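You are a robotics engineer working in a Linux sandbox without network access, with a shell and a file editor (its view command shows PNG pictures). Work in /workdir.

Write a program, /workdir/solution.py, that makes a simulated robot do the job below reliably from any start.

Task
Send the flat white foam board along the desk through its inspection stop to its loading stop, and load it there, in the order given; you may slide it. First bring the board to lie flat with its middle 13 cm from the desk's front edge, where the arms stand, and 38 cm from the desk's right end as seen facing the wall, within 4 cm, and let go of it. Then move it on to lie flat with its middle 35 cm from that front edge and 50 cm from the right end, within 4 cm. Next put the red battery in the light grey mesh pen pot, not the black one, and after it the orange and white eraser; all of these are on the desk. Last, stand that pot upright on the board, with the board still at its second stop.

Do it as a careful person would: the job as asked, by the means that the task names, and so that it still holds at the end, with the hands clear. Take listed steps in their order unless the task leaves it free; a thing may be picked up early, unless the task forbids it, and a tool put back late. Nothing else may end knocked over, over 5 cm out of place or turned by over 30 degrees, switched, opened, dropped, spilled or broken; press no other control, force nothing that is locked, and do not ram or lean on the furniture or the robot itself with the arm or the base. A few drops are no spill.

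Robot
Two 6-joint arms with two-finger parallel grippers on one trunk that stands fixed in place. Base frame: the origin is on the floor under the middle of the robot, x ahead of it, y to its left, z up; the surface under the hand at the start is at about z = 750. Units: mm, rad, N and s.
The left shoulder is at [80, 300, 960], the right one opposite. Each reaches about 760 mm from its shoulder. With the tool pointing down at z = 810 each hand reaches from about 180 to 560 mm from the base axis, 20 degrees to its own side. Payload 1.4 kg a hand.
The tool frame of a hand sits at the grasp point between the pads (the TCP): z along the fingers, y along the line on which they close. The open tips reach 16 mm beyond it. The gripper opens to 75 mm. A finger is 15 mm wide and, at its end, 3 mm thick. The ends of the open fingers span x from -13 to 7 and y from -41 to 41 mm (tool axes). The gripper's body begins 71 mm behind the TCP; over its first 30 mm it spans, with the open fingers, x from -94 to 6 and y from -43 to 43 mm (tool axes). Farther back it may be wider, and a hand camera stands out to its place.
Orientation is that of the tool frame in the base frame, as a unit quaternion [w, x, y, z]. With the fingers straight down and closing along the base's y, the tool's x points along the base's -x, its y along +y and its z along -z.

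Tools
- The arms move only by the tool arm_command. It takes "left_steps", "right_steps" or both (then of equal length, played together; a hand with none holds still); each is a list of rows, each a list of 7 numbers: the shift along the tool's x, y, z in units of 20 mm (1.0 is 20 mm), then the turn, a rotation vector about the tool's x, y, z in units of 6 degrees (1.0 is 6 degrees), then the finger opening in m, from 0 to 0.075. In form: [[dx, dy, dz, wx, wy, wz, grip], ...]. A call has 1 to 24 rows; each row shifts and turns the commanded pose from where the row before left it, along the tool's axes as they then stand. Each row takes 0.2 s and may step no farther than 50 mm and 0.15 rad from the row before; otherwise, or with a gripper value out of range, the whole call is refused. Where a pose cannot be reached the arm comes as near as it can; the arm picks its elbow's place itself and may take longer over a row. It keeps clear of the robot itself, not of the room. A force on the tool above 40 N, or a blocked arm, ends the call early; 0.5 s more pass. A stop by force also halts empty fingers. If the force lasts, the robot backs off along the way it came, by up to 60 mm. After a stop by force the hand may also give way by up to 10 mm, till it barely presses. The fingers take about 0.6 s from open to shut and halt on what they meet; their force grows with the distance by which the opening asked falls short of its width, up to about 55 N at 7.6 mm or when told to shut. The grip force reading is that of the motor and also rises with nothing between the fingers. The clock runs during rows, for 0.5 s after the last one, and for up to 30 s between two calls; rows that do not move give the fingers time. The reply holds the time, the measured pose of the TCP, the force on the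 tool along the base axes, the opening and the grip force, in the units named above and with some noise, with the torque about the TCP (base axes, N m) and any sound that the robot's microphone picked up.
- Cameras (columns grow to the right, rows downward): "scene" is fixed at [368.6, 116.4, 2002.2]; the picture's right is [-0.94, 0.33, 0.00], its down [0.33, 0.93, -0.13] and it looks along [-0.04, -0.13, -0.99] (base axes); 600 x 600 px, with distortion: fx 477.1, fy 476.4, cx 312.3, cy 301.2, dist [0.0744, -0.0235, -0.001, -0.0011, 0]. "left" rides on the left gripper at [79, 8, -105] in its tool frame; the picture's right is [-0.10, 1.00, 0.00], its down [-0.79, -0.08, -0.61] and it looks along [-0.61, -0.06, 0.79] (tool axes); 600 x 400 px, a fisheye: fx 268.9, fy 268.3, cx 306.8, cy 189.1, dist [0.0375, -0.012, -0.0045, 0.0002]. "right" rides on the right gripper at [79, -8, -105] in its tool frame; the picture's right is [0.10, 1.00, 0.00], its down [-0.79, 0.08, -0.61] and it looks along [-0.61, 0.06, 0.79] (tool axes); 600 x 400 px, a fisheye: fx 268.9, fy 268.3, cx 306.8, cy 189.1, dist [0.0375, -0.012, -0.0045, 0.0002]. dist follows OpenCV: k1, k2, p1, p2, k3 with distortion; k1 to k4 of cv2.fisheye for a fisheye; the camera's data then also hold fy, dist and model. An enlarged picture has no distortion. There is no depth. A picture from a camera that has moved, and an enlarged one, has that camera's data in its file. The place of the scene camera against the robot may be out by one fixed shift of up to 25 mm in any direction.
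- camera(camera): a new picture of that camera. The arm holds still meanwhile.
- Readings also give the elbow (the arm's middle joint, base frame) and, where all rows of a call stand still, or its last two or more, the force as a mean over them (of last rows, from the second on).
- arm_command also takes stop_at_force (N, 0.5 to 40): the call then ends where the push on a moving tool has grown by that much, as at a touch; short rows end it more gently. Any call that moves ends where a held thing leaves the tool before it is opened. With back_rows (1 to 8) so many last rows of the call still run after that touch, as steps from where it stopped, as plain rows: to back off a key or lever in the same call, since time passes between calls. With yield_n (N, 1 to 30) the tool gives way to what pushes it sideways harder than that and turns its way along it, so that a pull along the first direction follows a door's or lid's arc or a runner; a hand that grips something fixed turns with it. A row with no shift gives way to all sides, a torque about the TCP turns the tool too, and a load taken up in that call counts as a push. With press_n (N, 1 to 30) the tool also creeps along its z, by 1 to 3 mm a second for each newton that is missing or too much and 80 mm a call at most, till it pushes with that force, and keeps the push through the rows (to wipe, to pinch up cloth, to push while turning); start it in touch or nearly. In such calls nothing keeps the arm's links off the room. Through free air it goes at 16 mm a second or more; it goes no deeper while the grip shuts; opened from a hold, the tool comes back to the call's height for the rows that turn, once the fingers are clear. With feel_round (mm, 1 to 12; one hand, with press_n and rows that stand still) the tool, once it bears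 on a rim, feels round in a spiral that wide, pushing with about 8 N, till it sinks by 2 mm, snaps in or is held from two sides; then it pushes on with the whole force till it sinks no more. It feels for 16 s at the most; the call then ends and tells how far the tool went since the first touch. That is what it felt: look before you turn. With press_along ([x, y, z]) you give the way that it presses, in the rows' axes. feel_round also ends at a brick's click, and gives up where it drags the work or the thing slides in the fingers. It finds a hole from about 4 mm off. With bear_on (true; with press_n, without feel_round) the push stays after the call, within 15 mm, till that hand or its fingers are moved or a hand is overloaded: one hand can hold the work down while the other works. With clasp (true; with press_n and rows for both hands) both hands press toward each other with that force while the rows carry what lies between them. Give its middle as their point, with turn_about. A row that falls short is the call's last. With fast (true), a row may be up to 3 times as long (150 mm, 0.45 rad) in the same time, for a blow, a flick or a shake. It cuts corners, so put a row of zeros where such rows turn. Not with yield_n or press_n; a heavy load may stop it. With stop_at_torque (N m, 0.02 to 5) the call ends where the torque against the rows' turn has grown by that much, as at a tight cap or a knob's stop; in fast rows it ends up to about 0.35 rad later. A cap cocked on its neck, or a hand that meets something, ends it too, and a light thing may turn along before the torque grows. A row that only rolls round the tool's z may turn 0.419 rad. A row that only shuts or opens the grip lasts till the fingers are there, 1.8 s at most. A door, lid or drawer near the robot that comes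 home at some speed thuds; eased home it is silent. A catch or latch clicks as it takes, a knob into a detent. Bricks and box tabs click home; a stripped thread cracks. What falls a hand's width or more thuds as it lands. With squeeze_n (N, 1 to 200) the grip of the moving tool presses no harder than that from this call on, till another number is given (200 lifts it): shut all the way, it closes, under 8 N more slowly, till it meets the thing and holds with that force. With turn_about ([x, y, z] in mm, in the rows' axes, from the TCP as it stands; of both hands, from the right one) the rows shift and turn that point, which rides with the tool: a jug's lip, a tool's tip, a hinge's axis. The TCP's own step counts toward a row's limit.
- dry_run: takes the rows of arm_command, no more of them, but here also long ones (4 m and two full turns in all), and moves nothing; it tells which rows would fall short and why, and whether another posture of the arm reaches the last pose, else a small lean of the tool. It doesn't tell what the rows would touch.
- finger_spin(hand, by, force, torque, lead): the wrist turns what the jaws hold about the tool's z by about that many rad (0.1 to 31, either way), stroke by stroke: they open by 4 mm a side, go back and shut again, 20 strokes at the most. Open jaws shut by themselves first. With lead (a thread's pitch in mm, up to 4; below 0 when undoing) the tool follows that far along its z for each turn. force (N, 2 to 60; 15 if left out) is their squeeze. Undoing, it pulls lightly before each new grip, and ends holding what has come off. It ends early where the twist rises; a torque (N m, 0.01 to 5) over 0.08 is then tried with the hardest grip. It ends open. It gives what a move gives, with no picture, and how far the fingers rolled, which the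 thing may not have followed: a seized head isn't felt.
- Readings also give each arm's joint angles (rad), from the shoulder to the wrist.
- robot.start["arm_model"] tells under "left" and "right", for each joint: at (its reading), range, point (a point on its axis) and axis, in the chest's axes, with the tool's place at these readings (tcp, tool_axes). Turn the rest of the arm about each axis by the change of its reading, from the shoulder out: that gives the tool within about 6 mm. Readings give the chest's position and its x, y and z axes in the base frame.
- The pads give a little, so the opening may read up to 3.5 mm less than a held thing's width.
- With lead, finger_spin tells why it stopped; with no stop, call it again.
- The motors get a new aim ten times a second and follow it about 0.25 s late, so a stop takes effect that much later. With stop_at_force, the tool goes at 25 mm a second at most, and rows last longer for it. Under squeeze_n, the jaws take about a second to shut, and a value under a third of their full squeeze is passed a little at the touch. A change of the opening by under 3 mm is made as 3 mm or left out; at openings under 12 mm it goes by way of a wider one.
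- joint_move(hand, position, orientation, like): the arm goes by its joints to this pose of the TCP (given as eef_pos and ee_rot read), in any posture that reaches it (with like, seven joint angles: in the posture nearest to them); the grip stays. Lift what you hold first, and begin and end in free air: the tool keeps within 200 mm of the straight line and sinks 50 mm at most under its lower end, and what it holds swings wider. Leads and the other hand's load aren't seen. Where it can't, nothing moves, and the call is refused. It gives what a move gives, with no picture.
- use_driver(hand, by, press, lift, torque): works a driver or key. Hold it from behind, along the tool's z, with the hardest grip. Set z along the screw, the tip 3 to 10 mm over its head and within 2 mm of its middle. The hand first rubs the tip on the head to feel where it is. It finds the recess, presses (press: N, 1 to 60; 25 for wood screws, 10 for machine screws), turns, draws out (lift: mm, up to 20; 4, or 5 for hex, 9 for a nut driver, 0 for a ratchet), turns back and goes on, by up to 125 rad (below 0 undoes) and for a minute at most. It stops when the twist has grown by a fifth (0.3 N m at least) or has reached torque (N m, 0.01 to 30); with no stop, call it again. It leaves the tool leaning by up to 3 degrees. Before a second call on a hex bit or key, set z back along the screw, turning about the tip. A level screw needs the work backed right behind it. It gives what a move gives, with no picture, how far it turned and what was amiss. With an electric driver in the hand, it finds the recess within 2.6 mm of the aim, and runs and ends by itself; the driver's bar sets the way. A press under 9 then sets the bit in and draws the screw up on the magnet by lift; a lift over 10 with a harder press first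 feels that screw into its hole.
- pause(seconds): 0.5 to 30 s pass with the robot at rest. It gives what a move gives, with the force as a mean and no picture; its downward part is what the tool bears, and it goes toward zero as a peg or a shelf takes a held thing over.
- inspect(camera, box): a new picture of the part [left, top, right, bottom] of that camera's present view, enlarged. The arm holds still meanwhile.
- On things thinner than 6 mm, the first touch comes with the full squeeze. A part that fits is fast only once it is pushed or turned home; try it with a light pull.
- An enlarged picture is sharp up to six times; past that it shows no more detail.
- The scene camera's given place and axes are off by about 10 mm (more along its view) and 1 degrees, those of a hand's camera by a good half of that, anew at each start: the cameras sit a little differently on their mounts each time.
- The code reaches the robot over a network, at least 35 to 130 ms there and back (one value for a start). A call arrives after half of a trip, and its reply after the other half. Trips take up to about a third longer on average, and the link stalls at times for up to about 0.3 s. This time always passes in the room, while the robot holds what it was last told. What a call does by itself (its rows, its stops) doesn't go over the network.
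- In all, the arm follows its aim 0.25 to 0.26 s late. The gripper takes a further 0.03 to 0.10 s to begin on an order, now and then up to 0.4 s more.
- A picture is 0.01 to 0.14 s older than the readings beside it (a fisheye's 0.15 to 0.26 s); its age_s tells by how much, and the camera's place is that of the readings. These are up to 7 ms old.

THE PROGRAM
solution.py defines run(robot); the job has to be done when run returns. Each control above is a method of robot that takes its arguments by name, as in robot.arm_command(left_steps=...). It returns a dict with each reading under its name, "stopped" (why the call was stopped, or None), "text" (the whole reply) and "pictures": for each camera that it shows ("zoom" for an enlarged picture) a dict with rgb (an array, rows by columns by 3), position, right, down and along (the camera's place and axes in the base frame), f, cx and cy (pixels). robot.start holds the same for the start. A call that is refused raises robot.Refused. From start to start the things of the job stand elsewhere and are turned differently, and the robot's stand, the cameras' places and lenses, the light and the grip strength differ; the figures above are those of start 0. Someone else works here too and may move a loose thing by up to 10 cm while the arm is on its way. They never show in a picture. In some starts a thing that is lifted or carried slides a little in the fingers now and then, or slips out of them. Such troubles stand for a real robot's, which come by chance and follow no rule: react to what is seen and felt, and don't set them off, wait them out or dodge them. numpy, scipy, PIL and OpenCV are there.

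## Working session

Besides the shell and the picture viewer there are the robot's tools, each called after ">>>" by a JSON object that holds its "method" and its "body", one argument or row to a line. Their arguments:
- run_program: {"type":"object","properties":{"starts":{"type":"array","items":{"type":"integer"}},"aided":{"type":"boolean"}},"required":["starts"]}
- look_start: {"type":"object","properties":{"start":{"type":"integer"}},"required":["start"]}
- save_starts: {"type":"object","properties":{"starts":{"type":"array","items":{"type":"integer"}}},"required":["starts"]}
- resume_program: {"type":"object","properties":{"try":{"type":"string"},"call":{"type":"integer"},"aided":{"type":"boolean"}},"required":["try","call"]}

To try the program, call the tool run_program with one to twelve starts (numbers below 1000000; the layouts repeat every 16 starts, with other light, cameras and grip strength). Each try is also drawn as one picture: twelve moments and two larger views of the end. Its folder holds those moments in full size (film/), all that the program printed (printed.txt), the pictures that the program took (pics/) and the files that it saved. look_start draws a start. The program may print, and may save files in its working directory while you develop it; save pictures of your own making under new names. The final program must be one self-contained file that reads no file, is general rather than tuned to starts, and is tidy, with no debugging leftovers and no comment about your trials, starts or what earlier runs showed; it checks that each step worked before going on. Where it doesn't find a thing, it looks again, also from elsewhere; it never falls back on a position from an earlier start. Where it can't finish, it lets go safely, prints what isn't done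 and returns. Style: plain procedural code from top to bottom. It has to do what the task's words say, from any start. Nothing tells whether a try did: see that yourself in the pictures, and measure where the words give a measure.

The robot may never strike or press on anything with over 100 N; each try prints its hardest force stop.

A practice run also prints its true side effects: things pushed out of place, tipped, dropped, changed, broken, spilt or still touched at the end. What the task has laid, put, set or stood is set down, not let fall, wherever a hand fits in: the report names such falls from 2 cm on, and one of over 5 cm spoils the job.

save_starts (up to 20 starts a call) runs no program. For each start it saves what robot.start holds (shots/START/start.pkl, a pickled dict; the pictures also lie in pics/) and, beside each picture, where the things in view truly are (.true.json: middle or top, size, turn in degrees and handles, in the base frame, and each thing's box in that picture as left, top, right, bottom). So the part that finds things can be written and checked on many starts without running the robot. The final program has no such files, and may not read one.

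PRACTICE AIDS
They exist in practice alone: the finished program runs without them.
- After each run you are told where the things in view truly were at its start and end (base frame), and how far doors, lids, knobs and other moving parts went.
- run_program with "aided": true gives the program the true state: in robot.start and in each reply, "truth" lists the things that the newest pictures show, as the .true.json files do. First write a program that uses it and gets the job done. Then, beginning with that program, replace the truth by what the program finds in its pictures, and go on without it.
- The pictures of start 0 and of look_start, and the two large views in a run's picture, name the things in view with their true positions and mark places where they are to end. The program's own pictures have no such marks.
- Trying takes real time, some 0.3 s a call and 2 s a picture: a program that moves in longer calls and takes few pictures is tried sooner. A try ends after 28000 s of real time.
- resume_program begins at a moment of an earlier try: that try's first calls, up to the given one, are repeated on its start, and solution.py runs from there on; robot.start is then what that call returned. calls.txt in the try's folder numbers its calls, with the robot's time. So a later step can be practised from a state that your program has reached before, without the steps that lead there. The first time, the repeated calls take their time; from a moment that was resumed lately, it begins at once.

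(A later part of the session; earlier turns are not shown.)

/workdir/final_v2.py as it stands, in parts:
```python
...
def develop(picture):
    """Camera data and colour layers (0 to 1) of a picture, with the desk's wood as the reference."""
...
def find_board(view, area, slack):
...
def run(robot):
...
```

>>> {"method": "run_program", "body": {
  "starts": [130,131,132,133,134,135,136,137,138,139,140,141],
  "aided": false
}}

```text
start 130: the program ran to its end; ended at 270 s after 143 calls; force stops 0; side effects: none; picture: runs/027_start130/film.png
truly, at the start (base frame, mm): foam lid middle [513.0, -171.0, 764.0], turned 98.0 degrees; desk front strip top [415.0, 75.0, 750.0], turned -90.0 degrees; wide desk top top [720.0, 30.0, 750.0], turned -90.0 degrees; aa battery middle [494.0, 345.0, 757.0], turned -142.0 degrees; pen pot top [406.0, 160.0, 754.0], turned 6.0 degrees; eraser middle [403.0, 419.0, 756.0], turned -33.0 degrees; pen pot middle [406.0, 160.0, 799.0], turned 6.0 degrees; sponge middle [650.0, -380.0, 766.0]; water bowl middle [710.0, 340.0, 812.0], turned -90.0 degrees; upholstery brush middle [717.0, -355.0, 770.0], turned -90.0 degrees
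truly, at the end (base frame, mm): foam lid middle [631.0, -26.0, 764.0], turned 98.0 degrees; desk front strip top [415.0, 75.0, 750.0], turned -90.0 degrees; wide desk top top [720.0, 30.0, 750.0], turned -90.0 degrees; aa battery middle [644.0, 7.0, 789.0], turned 145.0 degrees; pen pot top [633.0, -9.0, 782.0], turned -22.0 degrees; eraser middle [630.0, -11.0, 793.0], turned -33.0 degrees; pen pot middle [633.0, -9.0, 827.0], turned -22.0 degrees
truly, parts that move: peg leg turns from 0 (shut) to 11 (open) degrees: -0 at the start, -0 to -0 on the way, -0 at the end; peg leg turns from 0 (shut) to 11 (open) degrees: -0 at the start, -0 to -0 on the way, -0 at the end; peg leg turns from 0 (shut) to 11 (open) degrees: -0 at the start, -0 to -0 on the way, -0 at the end; peg leg turns from 0 (shut) to 11 (open) degrees: -0 at the start, -0 to -0 on the way, -0 at the end
All done.

start 131: the program ran to its end; ended at 235 s after 137 calls; force stops 0; side effects: none; picture: runs/027_start131/film.png
truly, at the start (base frame, mm): foam lid middle [505.0, -252.0, 764.0], turned -167.0 degrees; desk front strip top [415.0, 25.0, 750.0], turned -90.0 degrees; wide desk top top [720.0, -20.0, 750.0], turned -90.0 degrees; aa battery middle [331.0, 401.0, 757.0], turned 30.0 degrees; pen pot top [417.0, 151.0, 754.0], turned 51.0 degrees; eraser middle [340.0, 250.0, 756.0], turned -168.0 degrees; pen pot middle [417.0, 151.0, 799.0], turned 51.0 degrees; sponge middle [650.0, -430.0, 766.0]; water bowl middle [710.0, 290.0, 812.0], turned -90.0 degrees; upholstery brush middle [717.0, -405.0, 770.0], turned -90.0 degrees; white dry wipe middle [690.0, 614.0, 752.0], its own corners [[585.0, 689.0, 751.0], [587.0, 689.0, 752.0], [786.0, 699.0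, 751.0], [782.0, 700.0, 751.0]], 52% lying open
truly, at the end (base frame, mm): foam lid middle [634.0, -86.0, 764.0], turned -167.0 degrees; desk front strip top [415.0, 25.0, 750.0], turned -90.0 degrees; wide desk top top [720.0, -20.0, 750.0], turned -90.0 degrees; aa battery middle [632.0, -96.0, 789.0], turned -78.0 degrees; pen pot top [650.0, -91.0, 782.0], turned -4.0 degrees; eraser middle [655.0, -90.0, 788.0], turned 101.0 degrees; pen pot middle [650.0, -91.0, 827.0], turned -4.0 degrees
truly, parts that move: peg leg turns from 0 (shut) to 11 (open) degrees: -0 at the start, -0 to -0 on the way, -0 at the end; peg leg turns from 0 (shut) to 11 (open) degrees: -0 at the start, -0 to -0 on the way, -0 at the end; peg leg turns from 0 (shut) to 11 (open) degrees: -0 at the start, -0 to -0 on the way, -0 at the end; peg leg turns from 0 (shut) to 11 (open) degrees: -0 at the start, -0 to -0 on the way, -0 at the end
All done.

start 132: the program ran to its end; ended at 249 s after 124 calls; force stops 0; side effects: none; picture: runs/027_start132/film.png
truly, at the start (base frame, mm): foam lid middle [434.0, -406.0, 764.0], turned 6.0 degrees; desk front strip top [415.0, 25.0, 750.0], turned -90.0 degrees; wide desk top top [720.0, -20.0, 750.0], turned -90.0 degrees; aa battery middle [324.0, 275.0, 757.0], turned 76.0 degrees; pen pot top [487.0, 164.0, 754.0], turned -125.0 degrees; eraser middle [550.0, 292.0, 756.0], turned 75.0 degrees; pen pot middle [487.0, 164.0, 799.0], turned -125.0 degrees; sponge middle [650.0, -430.0, 766.0]; water bowl middle [710.0, 290.0, 812.0], turned -90.0 degrees; upholstery brush middle [717.0, -405.0, 770.0], turned -90.0 degrees; white dry wipe middle [690.0, 614.0, 752.0], its own corners [[585.0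, 689.0, 751.0], [587.0, 689.0, 752.0], [786.0, 699.0, 751.0], [782.0, 700.0, 751.0]], 52% lying open
truly, at the end (base frame, mm): foam lid middle [633.0, -74.0, 764.0], turned 6.0 degrees; desk front strip top [415.0, 25.0, 750.0], turned -90.0 degrees; wide desk top top [720.0, -20.0, 750.0], turned -90.0 degrees; aa battery middle [648.0, -45.0, 789.0], turned 158.0 degrees; pen pot top [644.0, -58.0, 782.0], turned -145.0 degrees; eraser middle [643.0, -60.0, 797.0], turned 54.0 degrees; pen pot middle [644.0, -58.0, 827.0], turned -145.0 degrees
truly, parts that move: peg leg turns from 0 (shut) to 11 (open) degrees: -0 at the start, -0 to -0 on the way, -0 at the end; peg leg turns from 0 (shut) to 11 (open) degrees: -0 at the start, -0 to -0 on the way, -0 at the end; peg leg turns from 0 (shut) to 11 (open) degrees: -0 at the start, -0 to -0 on the way, -0 at the end; peg leg turns from 0 (shut) to 11 (open) degrees: -0 at the start, -0 to -0 on the way, -0 at the end; peg leg turns from 0 (shut) to 11 (open) degrees: -0 at the start, -0 to -0 on the way, -0 at the end
All done.

start 133: the program ran to its end; ended at 241 s after 133 calls; force stops 0; side effects: none; picture: runs/027_start133/film.png
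truly, at the start (base frame, mm): foam lid middle [361.0, -302.0, 764.0], turned -177.0 degrees; desk front strip top [415.0, 25.0, 750.0], turned -90.0 degrees; wide desk top top [720.0, -20.0, 750.0], turned -90.0 degrees; aa battery middle [388.0, 353.0, 757.0], turned 60.0 degrees; pen pot top [491.0, 188.0, 754.0], turned -33.0 degrees; eraser middle [368.0, 152.0, 756.0], turned 178.0 degrees; pen pot middle [491.0, 188.0, 799.0], turned -33.0 degrees; sponge middle [650.0, -430.0, 766.0]; water bowl middle [710.0, 290.0, 812.0], turned -90.0 degrees; upholstery brush middle [717.0, -405.0, 770.0], turned -90.0 degrees; paper scrap middle [775.0, -350.0, 753.0], turned -90.0 degrees; paper scrap middle [775.0, -440.0, 753.0], turned 10.0 degrees; paper scrap middle [810.0, -385.0, 754.0], turned -40.0 degrees; white dry wipe middle [690.0, 614.0, 752.0], its own corners [[585.0, 689.0, 751.0], [587.0, 689.0, 752.0], [786.0, 699.0, 751.0], [782.0, 700.0, 751.0]], 52% lying open
truly, at the end (base frame, mm): foam lid middle [635.0, -76.0, 764.0], turned -176.0 degrees; desk front strip top [415.0, 25.0, 750.0], turned -90.0 degrees; wide desk top top [720.0, -20.0, 750.0], turned -90.0 degrees; aa battery middle [642.0, -78.0, 789.0], turned -29.0 degrees; pen pot top [649.0, -67.0, 782.0], turned -52.0 degrees; eraser middle [652.0, -61.0, 788.0], turned 150.0 degrees; pen pot middle [649.0, -67.0, 827.0], turned -52.0 degrees
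truly, parts that move: peg leg turns from 0 (shut) to 11 (open) degrees: -0 at the start, -0 to -0 on the way, -0 at the end; peg leg turns from 0 (shut) to 11 (open) degrees: -0 at the start, -0 to -0 on the way, -0 at the end; peg leg turns from 0 (shut) to 11 (open) degrees: -0 at the start, -0 to -0 on the way, -0 at the end; peg leg turns from 0 (shut) to 11 (open) degrees: -0 at the start, -0 to -0 on the way, -0 at the end; peg leg turns from 0 (shut) to 11 (open) degrees: -0 at the start, -0 to -0 on the way, -0 at the end
All done.

start 134: the program ran to its end; ended at 242 s after 137 calls; force stops 0; side effects: none; picture: runs/027_start134/film.png
truly, at the start (base frame, mm): foam lid middle [324.0, -433.0, 764.0], turned 104.0 degrees; desk front strip top [365.0, 25.0, 750.0], turned -90.0 degrees; wide desk top top [670.0, -20.0, 750.0], turned -90.0 degrees; aa battery middle [466.0, 462.0, 757.0], turned 40.0 degrees; pen pot top [331.0, 135.0, 754.0], turned -56.0 degrees; eraser middle [266.0, 268.0, 756.0], turned -30.0 degrees; pen pot middle [331.0, 135.0, 799.0], turned -56.0 degrees; sponge middle [600.0, -430.0, 766.0]; water bowl middle [660.0, 290.0, 812.0], turned -90.0 degrees; upholstery brush middle [667.0, -405.0, 770.0], turned -90.0 degrees; white dry wipe middle [640.0, 614.0, 752.0], its own corners [[535.0, 689.0, 751.0], [537.0, 689.0, 752.0], [736.0, 699.0, 751.0], [732.0, 700.0, 751.0]], 52% lying open
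truly, at the end (base frame, mm): foam lid middle [580.0, -78.0, 764.0], turned 105.0 degrees; desk front strip top [365.0, 25.0, 750.0], turned -90.0 degrees; wide desk top top [670.0, -20.0, 750.0], turned -90.0 degrees; aa battery middle [603.0, -67.0, 789.0], turned -70.0 degrees; pen pot top [586.0, -72.0, 782.0], turned -95.0 degrees; eraser middle [578.0, -77.0, 793.0], turned -63.0 degrees; pen pot middle [586.0, -72.0, 827.0], turned -95.0 degrees
truly, parts that move: peg leg turns from 0 (shut) to 11 (open) degrees: -0 at the start, -0 to -0 on the way, -0 at the end; peg leg turns from 0 (shut) to 11 (open) degrees: -0 at the start, -0 to -0 on the way, -0 at the end; peg leg turns from 0 (shut) to 11 (open) degrees: -0 at the start, -0 to -0 on the way, -0 at the end; peg leg turns from 0 (shut) to 11 (open) degrees: -0 at the start, -0 to -0 on the way, -0 at the end
All done.

start 135: the program ran to its end; ended at 246 s after 123 calls; force stops 0; side effects: none; picture: runs/027_start135/film.png
truly, at the start (base frame, mm): foam lid middle [444.0, -371.0, 764.0], turned -97.0 degrees; desk front strip top [415.0, 75.0, 750.0], turned -90.0 degrees; wide desk top top [720.0, 30.0, 750.0], turned -90.0 degrees; aa battery middle [486.0, 456.0, 757.0], turned 137.0 degrees; pen pot top [509.0, 161.0, 754.0], turned 7.0 degrees; eraser middle [324.0, 262.0, 756.0], turned -173.0 degrees; pen pot middle [509.0, 161.0, 799.0], turned 7.0 degrees; water bowl middle [710.0, 340.0, 812.0], turned -90.0 degrees; sponge middle [650.0, -380.0, 766.0]; upholstery brush middle [717.0, -355.0, 770.0], turned -90.0 degrees
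truly, at the end (base frame, mm): foam lid middle [632.0, -31.0, 764.0], turned -97.0 degrees; desk front strip top [415.0, 75.0, 750.0], turned -90.0 degrees; wide desk top top [720.0, 30.0, 750.0], turned -90.0 degrees; aa battery middle [636.0, -37.0, 789.0], turned -40.0 degrees; pen pot top [648.0, -24.0, 782.0], turned -21.0 degrees; eraser middle [652.0, -21.0, 788.0], turned 136.0 degrees; pen pot middle [648.0, -24.0, 827.0], turned -21.0 degrees
truly, parts that move: peg leg turns from 0 (shut) to 11 (open) degrees: -0 at the start, -0 to -0 on the way, -0 at the end; peg leg turns from 0 (shut) to 11 (open) degrees: -0 at the start, -0 to -0 on the way, -0 at the end; peg leg turns from 0 (shut) to 11 (open) degrees: -0 at the start, -0 to -0 on the way, -0 at the end; peg leg turns from 0 (shut) to 11 (open) degrees: -0 at the start, -0 to -0 on the way, -0 at the end; peg leg turns from 0 (shut) to 11 (open) degrees: -0 at the start, -0 to -0 on the way, -0 at the end
All done.

start 136: the program ran to its end; ended at 279 s after 158 calls; force stops 0; side effects: none; picture: runs/027_start136/film.png
truly, at the start (base frame, mm): foam lid middle [417.0, -363.0, 764.0], turned -164.0 degrees; desk front strip top [415.0, 25.0, 750.0], turned -90.0 degrees; wide desk top top [720.0, -20.0, 750.0], turned -90.0 degrees; aa battery middle [523.0, 445.0, 757.0], turned -78.0 degrees; pen pot top [517.0, 148.0, 754.0], turned -167.0 degrees; eraser middle [395.0, 231.0, 756.0], turned 169.0 degrees; pen pot middle [517.0, 148.0, 799.0], turned -167.0 degrees; sponge middle [650.0, -430.0, 766.0]; water bowl middle [710.0, 290.0, 812.0], turned -90.0 degrees; upholstery brush middle [717.0, -405.0, 770.0], turned -90.0 degrees; white dry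 wipe middle [690.0, 614.0, 752.0], its own corners [[585.0, 689.0, 751.0], [587.0, 689.0, 752.0], [786.0, 699.0, 751.0], [782.0, 700.0, 751.0]], 52% lying open
truly, at the end (base frame, mm): foam lid middle [634.0, -87.0, 764.0], turned -164.0 degrees; desk front strip top [415.0, 25.0, 750.0], turned -90.0 degrees; wide desk top top [720.0, -20.0, 750.0], turned -90.0 degrees; aa battery middle [643.0, -75.0, 789.0], turned 167.0 degrees; pen pot top [641.0, -81.0, 782.0], turned -178.0 degrees; eraser middle [638.0, -87.0, 796.0], turned 154.0 degrees; pen pot middle [641.0, -81.0, 827.0], turned -178.0 degrees
truly, parts that move: peg leg turns from 0 (shut) to 11 (open) degrees: -0 at the start, -0 to -0 on the way, -0 at the end; peg leg turns from 0 (shut) to 11 (open) degrees: -0 at the start, -0 to -0 on the way, -0 at the end; peg leg turns from 0 (shut) to 11 (open) degrees: -0 at the start, -0 to -0 on the way, -0 at the end; peg leg turns from 0 (shut) to 11 (open) degrees: -0 at the start, -0 to -0 on the way, -0 at the end; peg leg turns from 0 (shut) to 11 (open) degrees: -0 at the start, -0 to -0 on the way, -0 at the end
All done.

start 137: the program ran to its end; ended at 239 s after 129 calls; force stops 0; side effects: none; picture: runs/027_start137/film.png
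truly, at the start (base frame, mm): foam lid middle [413.0, -430.0, 764.0], turned -110.0 degrees; desk front strip top [365.0, -25.0, 750.0], turned -90.0 degrees; wide desk top top [670.0, -70.0, 750.0], turned -90.0 degrees; aa battery middle [307.0, 333.0, 757.0], turned -79.0 degrees; pen pot top [411.0, 162.0, 754.0], turned -80.0 degrees; eraser middle [309.0, 202.0, 756.0], turned -70.0 degrees; pen pot middle [411.0, 162.0, 799.0], turned -80.0 degrees; water bowl middle [660.0, 240.0, 812.0], turned -90.0 degrees; sponge middle [600.0, -480.0, 766.0]; upholstery brush middle [667.0, -455.0, 770.0], turned -90.0 degrees; paper scrap middle [701.0, -460.0, 753.0], turned 110.0 degrees; paper scrap middle [725.0, -400.0, 753.0], turned -90.0 degrees; white dry wipe middle [640.0, 564.0, 752.0], its own corners [[535.0, 639.0, 751.0], [537.0, 639.0, 752.0], [736.0, 649.0, 751.0], [732.0, 650.0, 751.0]], 52% lying open
truly, at the end (base frame, mm): foam lid middle [581.0, -137.0, 764.0], turned -110.0 degrees; desk front strip top [365.0, -25.0, 750.0], turned -90.0 degrees; wide desk top top [670.0, -70.0, 750.0], turned -90.0 degrees; aa battery middle [590.0, -157.0, 807.0], turned -94.0 degrees; pen pot top [584.0, -134.0, 782.0], turned -116.0 degrees; eraser middle [576.0, -129.0, 810.0], turned -71.0 degrees; pen pot middle [584.0, -135.0, 827.0], turned -116.0 degrees
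truly, parts that move: peg leg turns from 0 (shut) to 11 (open) degrees: -0 at the start, -0 to -0 on the way, -0 at the end; peg leg turns from 0 (shut) to 11 (open) degrees: -0 at the start, -0 to -0 on the way, -0 at the end; peg leg turns from 0 (shut) to 11 (open) degrees: -0 at the start, -0 to -0 on the way, -0 at the end; peg leg turns from 0 (shut) to 11 (open) degrees: -0 at the start, -0 to -0 on the way, -0 at the end; peg leg turns from 0 (shut) to 11 (open) degrees: -0 at the start, -0 to -0 on the way, -0 at the end
All done.

start 138: the program ran to its end; ended at 233 s after 129 calls; force stops 0; side effects: none; picture: runs/027_start138/film.png
truly, at the start (base frame, mm): foam lid middle [465.0, -318.0, 764.0], turned 179.0 degrees; desk front strip top [415.0, 25.0, 750.0], turned -90.0 degrees; wide desk top top [720.0, -20.0, 750.0], turned -90.0 degrees; aa battery middle [358.0, 255.0, 757.0], turned 24.0 degrees; pen pot top [509.0, 170.0, 754.0], turned 66.0 degrees; eraser middle [394.0, 112.0, 756.0], turned -98.0 degrees; pen pot middle [509.0, 170.0, 799.0], turned 66.0 degrees; sponge middle [650.0, -430.0, 766.0]; water bowl middle [710.0, 290.0, 812.0], turned -90.0 degrees; upholstery brush middle [717.0, -405.0, 770.0], turned -90.0 degrees; white dry wipe middle [690.0, 614.0, 752.0], its own corners [[585.0, 689.0, 751.0], [587.0, 689.0, 752.0], [786.0, 699.0, 751.0], [782.0, 700.0, 751.0]], 52% lying open
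truly, at the end (base frame, mm): foam lid middle [633.0, -87.0, 764.0], turned 179.0 degrees; desk front strip top [415.0, 25.0, 750.0], turned -90.0 degrees; wide desk top top [720.0, -20.0, 750.0], turned -90.0 degrees; aa battery middle [645.0, -101.0, 789.0], turned 22.0 degrees; pen pot top [639.0, -85.0, 782.0], turned 57.0 degrees; eraser middle [641.0, -81.0, 797.0], turned -54.0 degrees; pen pot middle [639.0, -85.0, 827.0], turned 57.0 degrees
truly, parts that move: peg leg turns from 0 (shut) to 11 (open) degrees: -0 at the start, -0 to -0 on the way, -0 at the end; peg leg turns from 0 (shut) to 11 (open) degrees: -0 at the start, -0 to -0 on the way, -0 at the end; peg leg turns from 0 (shut) to 11 (open) degrees: -0 at the start, -0 to -0 on the way, -0 at the end; peg leg turns from 0 (shut) to 11 (open) degrees: -0 at the start, -0 to -0 on the way, -0 at the end
All done.

start 139: the program ran to its end; ended at 245 s after 126 calls; force stops 0; side effects: none; picture: runs/027_start139/film.png
truly, at the start (base frame, mm): foam lid middle [312.0, -250.0, 764.0], turned -84.0 degrees; desk front strip top [365.0, 75.0, 750.0], turned -90.0 degrees; wide desk top top [670.0, 30.0, 750.0], turned -90.0 degrees; aa battery middle [449.0, 384.0, 757.0], turned -165.0 degrees; pen pot top [316.0, 142.0, 754.0], turned -118.0 degrees; eraser middle [498.0, 285.0, 756.0], turned 84.0 degrees; pen pot middle [316.0, 142.0, 799.0], turned -118.0 degrees; sponge middle [600.0, -380.0, 766.0]; water bowl middle [660.0, 340.0, 812.0], turned -90.0 degrees; upholstery brush middle [667.0, -355.0, 770.0], turned -90.0 degrees
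truly, at the end (base frame, mm): foam lid middle [580.0, -28.0, 764.0], turned -84.0 degrees; desk front strip top [365.0, 75.0, 750.0], turned -90.0 degrees; wide desk top top [670.0, 30.0, 750.0], turned -90.0 degrees; aa battery middle [611.0, -20.0, 789.0], turned 90.0 degrees; pen pot top [596.0, -17.0, 782.0], turned -153.0 degrees; eraser middle [587.0, -22.0, 799.0], turned 114.0 degrees; pen pot middle [596.0, -17.0, 827.0], turned -153.0 degrees
truly, parts that move: peg leg turns from 0 (shut) to 11 (open) degrees: -0 at the start, -0 to -0 on the way, -0 at the end; peg leg turns from 0 (shut) to 11 (open) degrees: -0 at the start, -0 to -0 on the way, -0 at the end; peg leg turns from 0 (shut) to 11 (open) degrees: -0 at the start, -0 to -0 on the way, -0 at the end; peg leg turns from 0 (shut) to 11 (open) degrees: -0 at the start, -0 to -0 on the way, -0 at the end
All done.

start 140: the program ran to its end; ended at 227 s after 122 calls; force stops 0; side effects: none; picture: runs/027_start140/film.png
truly, at the start (base frame, mm): foam lid middle [345.0, -359.0, 764.0], turned -17.0 degrees; desk front strip top [365.0, 75.0, 750.0], turned -90.0 degrees; wide desk top top [670.0, 30.0, 750.0], turned -90.0 degrees; aa battery middle [270.0, 341.0, 757.0], turned 162.0 degrees; pen pot top [455.0, 176.0, 754.0], turned -67.0 degrees; eraser middle [355.0, 296.0, 756.0], turned -46.0 degrees; pen pot middle [455.0, 176.0, 799.0], turned -67.0 degrees; sponge middle [600.0, -380.0, 766.0]; water bowl middle [660.0, 340.0, 812.0], turned -90.0 degrees; upholstery brush middle [667.0, -355.0, 770.0], turned -90.0 degrees; paper scrap middle [725.0, -300.0, 753.0], turned -90.0 degrees; paper scrap middle [725.0, -390.0, 753.0], turned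 10.0 degrees; paper scrap middle [760.0, -335.0, 754.0], turned -40.0 degrees
truly, at the end (base frame, mm): foam lid middle [582.0, -28.0, 764.0], turned -16.0 degrees; desk front strip top [365.0, 75.0, 750.0], turned -90.0 degrees; wide desk top top [670.0, 30.0, 750.0], turned -90.0 degrees; aa battery middle [595.0, -19.0, 789.0], turned 158.0 degrees; pen pot top [588.0, -35.0, 782.0], turned -85.0 degrees; eraser middle [583.0, -37.0, 802.0], turned -96.0 degrees; pen pot middle [588.0, -35.0, 827.0], turned -85.0 degrees
truly, parts that move: peg leg turns from 0 (shut) to 11 (open) degrees: -0 at the start, -0 to -0 on the way, -0 at the end; peg leg turns from 0 (shut) to 11 (open) degrees: -0 at the start, -0 to -0 on the way, -0 at the end; peg leg turns from 0 (shut) to 11 (open) degrees: -0 at the start, -0 to -0 on the way, -0 at the end; peg leg turns from 0 (shut) to 11 (open) degrees: -0 at the start, -0 to -0 on the way, -0 at the end
All done.

start 141: the program ran to its end; ended at 235 s after 131 calls; force stops 0; side effects: none; picture: runs/027_start141/film.png
truly, at the start (base frame, mm): foam lid middle [448.0, -321.0, 764.0], turned -82.0 degrees; desk front strip top [415.0, 75.0, 750.0], turned -90.0 degrees; wide desk top top [720.0, 30.0, 750.0], turned -90.0 degrees; aa battery middle [525.0, 344.0, 757.0], turned 94.0 degrees; pen pot top [447.0, 278.0, 754.0], turned 89.0 degrees; eraser middle [340.0, 187.0, 756.0], turned 168.0 degrees; pen pot middle [447.0, 278.0, 799.0], turned 89.0 degrees; sponge middle [650.0, -380.0, 766.0]; water bowl middle [710.0, 340.0, 812.0], turned -90.0 degrees; upholstery brush middle [717.0, -355.0, 770.0], turned -90.0 degrees
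truly, at the end (base frame, mm): foam lid middle [637.0, -29.0, 764.0], turned -82.0 degrees; desk front strip top [415.0, 75.0, 750.0], turned -90.0 degrees; wide desk top top [720.0, 30.0, 750.0], turned -90.0 degrees; aa battery middle [629.0, -30.0, 789.0], turned -45.0 degrees; pen pot top [638.0, -24.0, 782.0], turned 83.0 degrees; eraser middle [644.0, -19.0, 793.0], turned 144.0 degrees; pen pot middle [638.0, -24.0, 827.0], turned 83.0 degrees
truly, parts that move: peg leg turns from 0 (shut) to 11 (open) degrees: -0 at the start, -0 to -0 on the way, -0 at the end; peg leg turns from 0 (shut) to 11 (open) degrees: -0 at the start, -0 to -0 on the way, -0 at the end; peg leg turns from 0 (shut) to 11 (open) degrees: -0 at the start, -0 to -0 on the way, -0 at the end; peg leg turns from 0 (shut) to 11 (open) degrees: -0 at the start, -0 to -0 on the way, -0 at the end; peg leg turns from 0 (shut) to 11 (open) degrees: -0 at the start, -0 to -0 on the way, -0 at the end
All done.
```

```bash
cd /workdir/runs/027_start132; ls; ls pics | head -80; head -50 calls.txt | cut -c1-160
```

```text
calls.txt
film
film.png
pics
printed.txt
solution.py
000_left.json
000_left.png
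000_right.json
000_right.png
000_scene.json
000_scene.png
004_scene.json
004_scene.png
005_zoom.json
005_zoom.png
008_left.json
008_left.png
012_right.json
012_right.png
015_zoom.json
015_zoom.png
017_right.json
017_right.png
020_right.json
020_right.png
031_zoom.json
031_zoom.png
032_zoom.json
032_zoom.png
035_right.json
035_right.png
038_right.json
038_right.png
042_right.json
042_right.png
054_zoom.json
054_zoom.png
055_scene.json
055_scene.png
056_zoom.json
056_zoom.png
057_zoom.json
057_zoom.png
062_left.json
062_left.png
064_left.json
064_left.png
075_left.json
075_left.png
078_left.json
078_left.png
081_left.json
081_left.png
085_left.json
085_left.png
088_scene.json
088_scene.png
089_zoom.json
089_zoom.png
090_zoom.json
090_zoom.png
096_left.json
096_left.png
098_left.json
098_left.png
108_left.json
108_left.png
111_left.json
111_left.png
114_left.json
114_left.png
118_left.json
118_left.png
121_zoom.json
121_zoom.png
122_zoom.json
122_zoom.png
129_right.json
129_right.png
131_right.json
131_right.png
150_zoom.json
150_zoom.png
151_zoom.json
151_zoom.png
1 3.8 s arm_command
2 7.6 s arm_command
3 7.8 s camera
4 8.3 s inspect
5 15.9 s arm_command
6 16.0 s camera
7 24.3 s arm_command
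8 27.9 s arm_command
9 28.1 s camera
10 34.6 s arm_command
11 34.8 s inspect
12 38.8 s arm_command
13 39.0 s camera
14 41.1 s arm_command
15 41.2 s camera
16 44.3 s arm_command
17 47.3 s arm_command
18 50.1 s arm_command
19 55.5 s arm_command
20 57.0 s arm_command
21 59.2 s arm_command
22 64.3 s arm_command
23 64.4 s inspect
24 64.7 s inspect
25 69.5 s arm_command
26 69.6 s camera
27 71.7 s arm_command
28 72.5 s arm_command
29 72.7 s camera
30 73.8 s arm_command
31 74.6 s arm_command
32 74.7 s camera
33 77.8 s arm_command
34 80.7 s arm_command
35 83.5 s arm_command
36 88.9 s arm_command
37 91.3 s arm_command
38 93.6 s arm_command
39 99.2 s arm_command
40 101.7 s arm_command
41 101.8 s inspect
42 102.2 s camera
43 103.9 s inspect
44 104.3 s inspect
45 110.2 s arm_command
46 111.6 s arm_command
47 113.0 s arm_command
48 113.2 s camera
49 115.0 s arm_command
50 115.1 s camera
```

View /workdir/runs/027_start132/film.png

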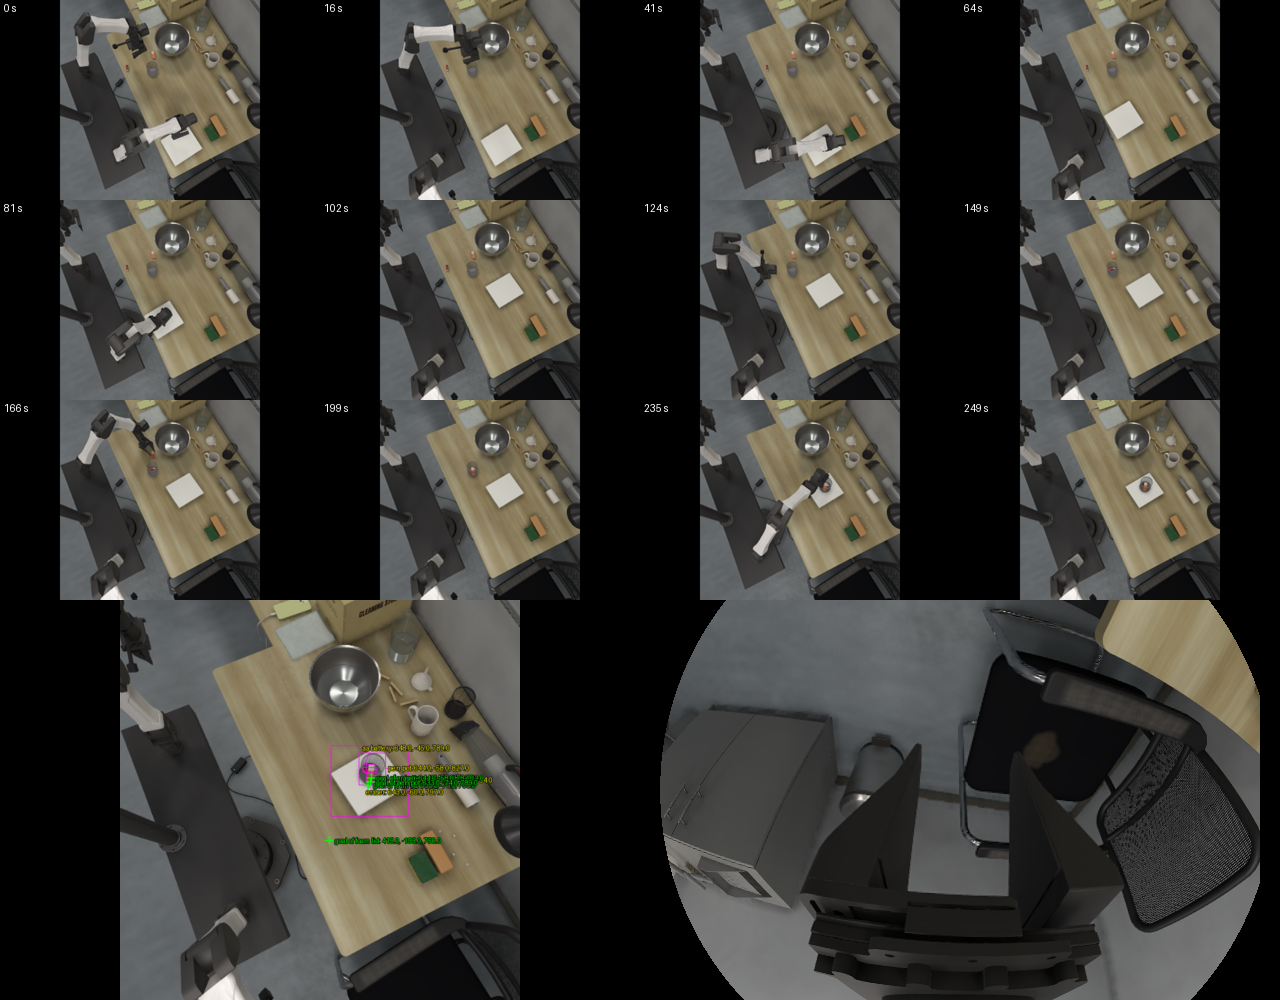

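```bash
cd /workdir/dev; cat ../runs/027_start132/pics/015_zoom.json; echo; cat > m1.py <<'EOF'
# measure the board in every scene-camera picture of unaided runs; anchor on the true start / end places
import sys, glob, json, re, numpy as np
from PIL import Image
from multiprocessing import Pool
sys.path.insert(0, '/workdir')
import final_v2 as S
TRUE = json.load(open('/workdir/dev/true_ends.json'))
def load(p):
    d = json.load(open(p[:-4] + '.json')); d['rgb'] = np.array(Image.open(p).convert('RGB')); return S.develop(d)
def one(run):
    n = run.split('start')[-1]; T = TRUE[n]; corner = np.array(T['strip']) - [135, 600]
    seq = []
    for p in sorted(glob.glob(run + '/pics/*_zoom.png')):
        v = load(p); f = S.find_board(v, (150, 800, -700, 200), 0)
        if f and f['score'] > 0.45: seq.append((int(p.split('/')[-1][:3]), f['at'][:2]))
    a, b = seq[0][1], seq[-1][1]
    ea, eb = np.array(T['start']) - a, np.array(T['end']) - b
    g1, g2 = corner + [130, 380], corner + [350, 500]
    def fix(q):
        wa, wb = np.linalg.norm(q - b), np.linalg.norm(q - a)
        return q + (wa * ea + wb * eb) / (wa + wb)
    d1 = min(np.linalg.norm(fix(q) - g1) for _, q in seq)
    path = []
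    for k, q in seq:
        if not path or np.linalg.norm(fix(q) - path[-1][1]) > 5: path.append((k, fix(q)))
    return f"{n}: stop1 {d1:.0f} mm, stop2 {np.linalg.norm(np.array(T['end']) - g2):.0f} mm, anchors differ {np.linalg.norm(ea - eb):.0f}; " + ' '.join(f"{k}:{np.round(q - corner).astype(int)}" for k, q in path)
with Pool(4) as P:
    for r in P.map(one, sum((sorted(glob.glob('../runs/' + g)) for g in sys.argv[1:]), [])): print(r)
EOF
cat > true_ends.json <<'EOF'
{"130":{"strip":[415,75],"start":[513,-171],"end":[631,-26]},
"131":{"strip":[415,25],"start":[505,-252],"end":[634,-86]},
"132":{"strip":[415,25],"start":[434,-406],"end":[633,-74]},
"133":{"strip":[415,25],"start":[361,-302],"end":[635,-76]},
"134":{"strip":[365,25],"start":[324,-433],"end":[580,-78]},
"135":{"strip":[415,75],"start":[444,-371],"end":[632,-31]},
"136":{"strip":[415,25],"start":[417,-363],"end":[634,-87]},
"137":{"strip":[365,-25],"start":[413,-430],"end":[581,-137]},
"138":{"strip":[415,25],"start":[465,-318],"end":[633,-87]},
"139":{"strip":[365,75],"start":[312,-250],"end":[580,-28]},
"140":{"strip":[365,75],"start":[345,-359],"end":[582,-28]},
"141":{"strip":[415,75],"start":[448,-321],"end":[637,-29]}}
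EOF
OMP_NUM_THREADS=1 python m1.py '027*'; cat ../runs/027_start13[06]/printed.txt
```

```text
{"position": [320.2, -374.2, 1933.4], "right": [0.9065, -0.4223, 0.0], "down": [-0.405, -0.8693, -0.2834], "along": [0.1197, 0.2569, -0.959], "f": 1817.6, "cx": 126.4, "cy": -168.4, "age_s": 0.048}
130: stop1 12 mm, stop2 1 mm, anchors differ 5; 5:[233 354] 37:[138 372] 68:[350 499]
131: stop1 12 mm, stop2 12 mm, anchors differ 7; 5:[225 323] 36:[122 371] 61:[353 489]
132: stop1 15 mm, stop2 3 mm, anchors differ 3; 5:[154 169] 31:[122 367] 54:[352 501]
133: stop1 5 mm, stop2 5 mm, anchors differ 7; 5:[ 81 273] 38:[130 375] 61:[355 499]
134: stop1 9 mm, stop2 3 mm, anchors differ 9; 5:[ 94 142] 37:[132 371] 61:[349 497]
135: stop1 14 mm, stop2 6 mm, anchors differ 3; 5:[164 154] 32:[133 366] 55:[351 494]
136: stop1 7 mm, stop2 13 mm, anchors differ 9; 5:[137 212] 36:[133 364] 54:[128 373] 76:[353 488]
137: stop1 10 mm, stop2 12 mm, anchors differ 7; 5:[183 195] 31:[127 371] 54:[350 488]
138: stop1 13 mm, stop2 12 mm, anchors differ 6; 5:[185 257] 33:[129 367] 57:[353 488]
139: stop1 8 mm, stop2 3 mm, anchors differ 10; 5:[ 82 275] 36:[128 372] 60:[349 497]
140: stop1 4 mm, stop2 4 mm, anchors differ 13; 5:[115 166] 37:[130 384] 61:[352 497]
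141: stop1 13 mm, stop2 8 mm, anchors differ 10; 5:[168 204] 34:[129 367] 58:[356 497]
All done.
All done.
```

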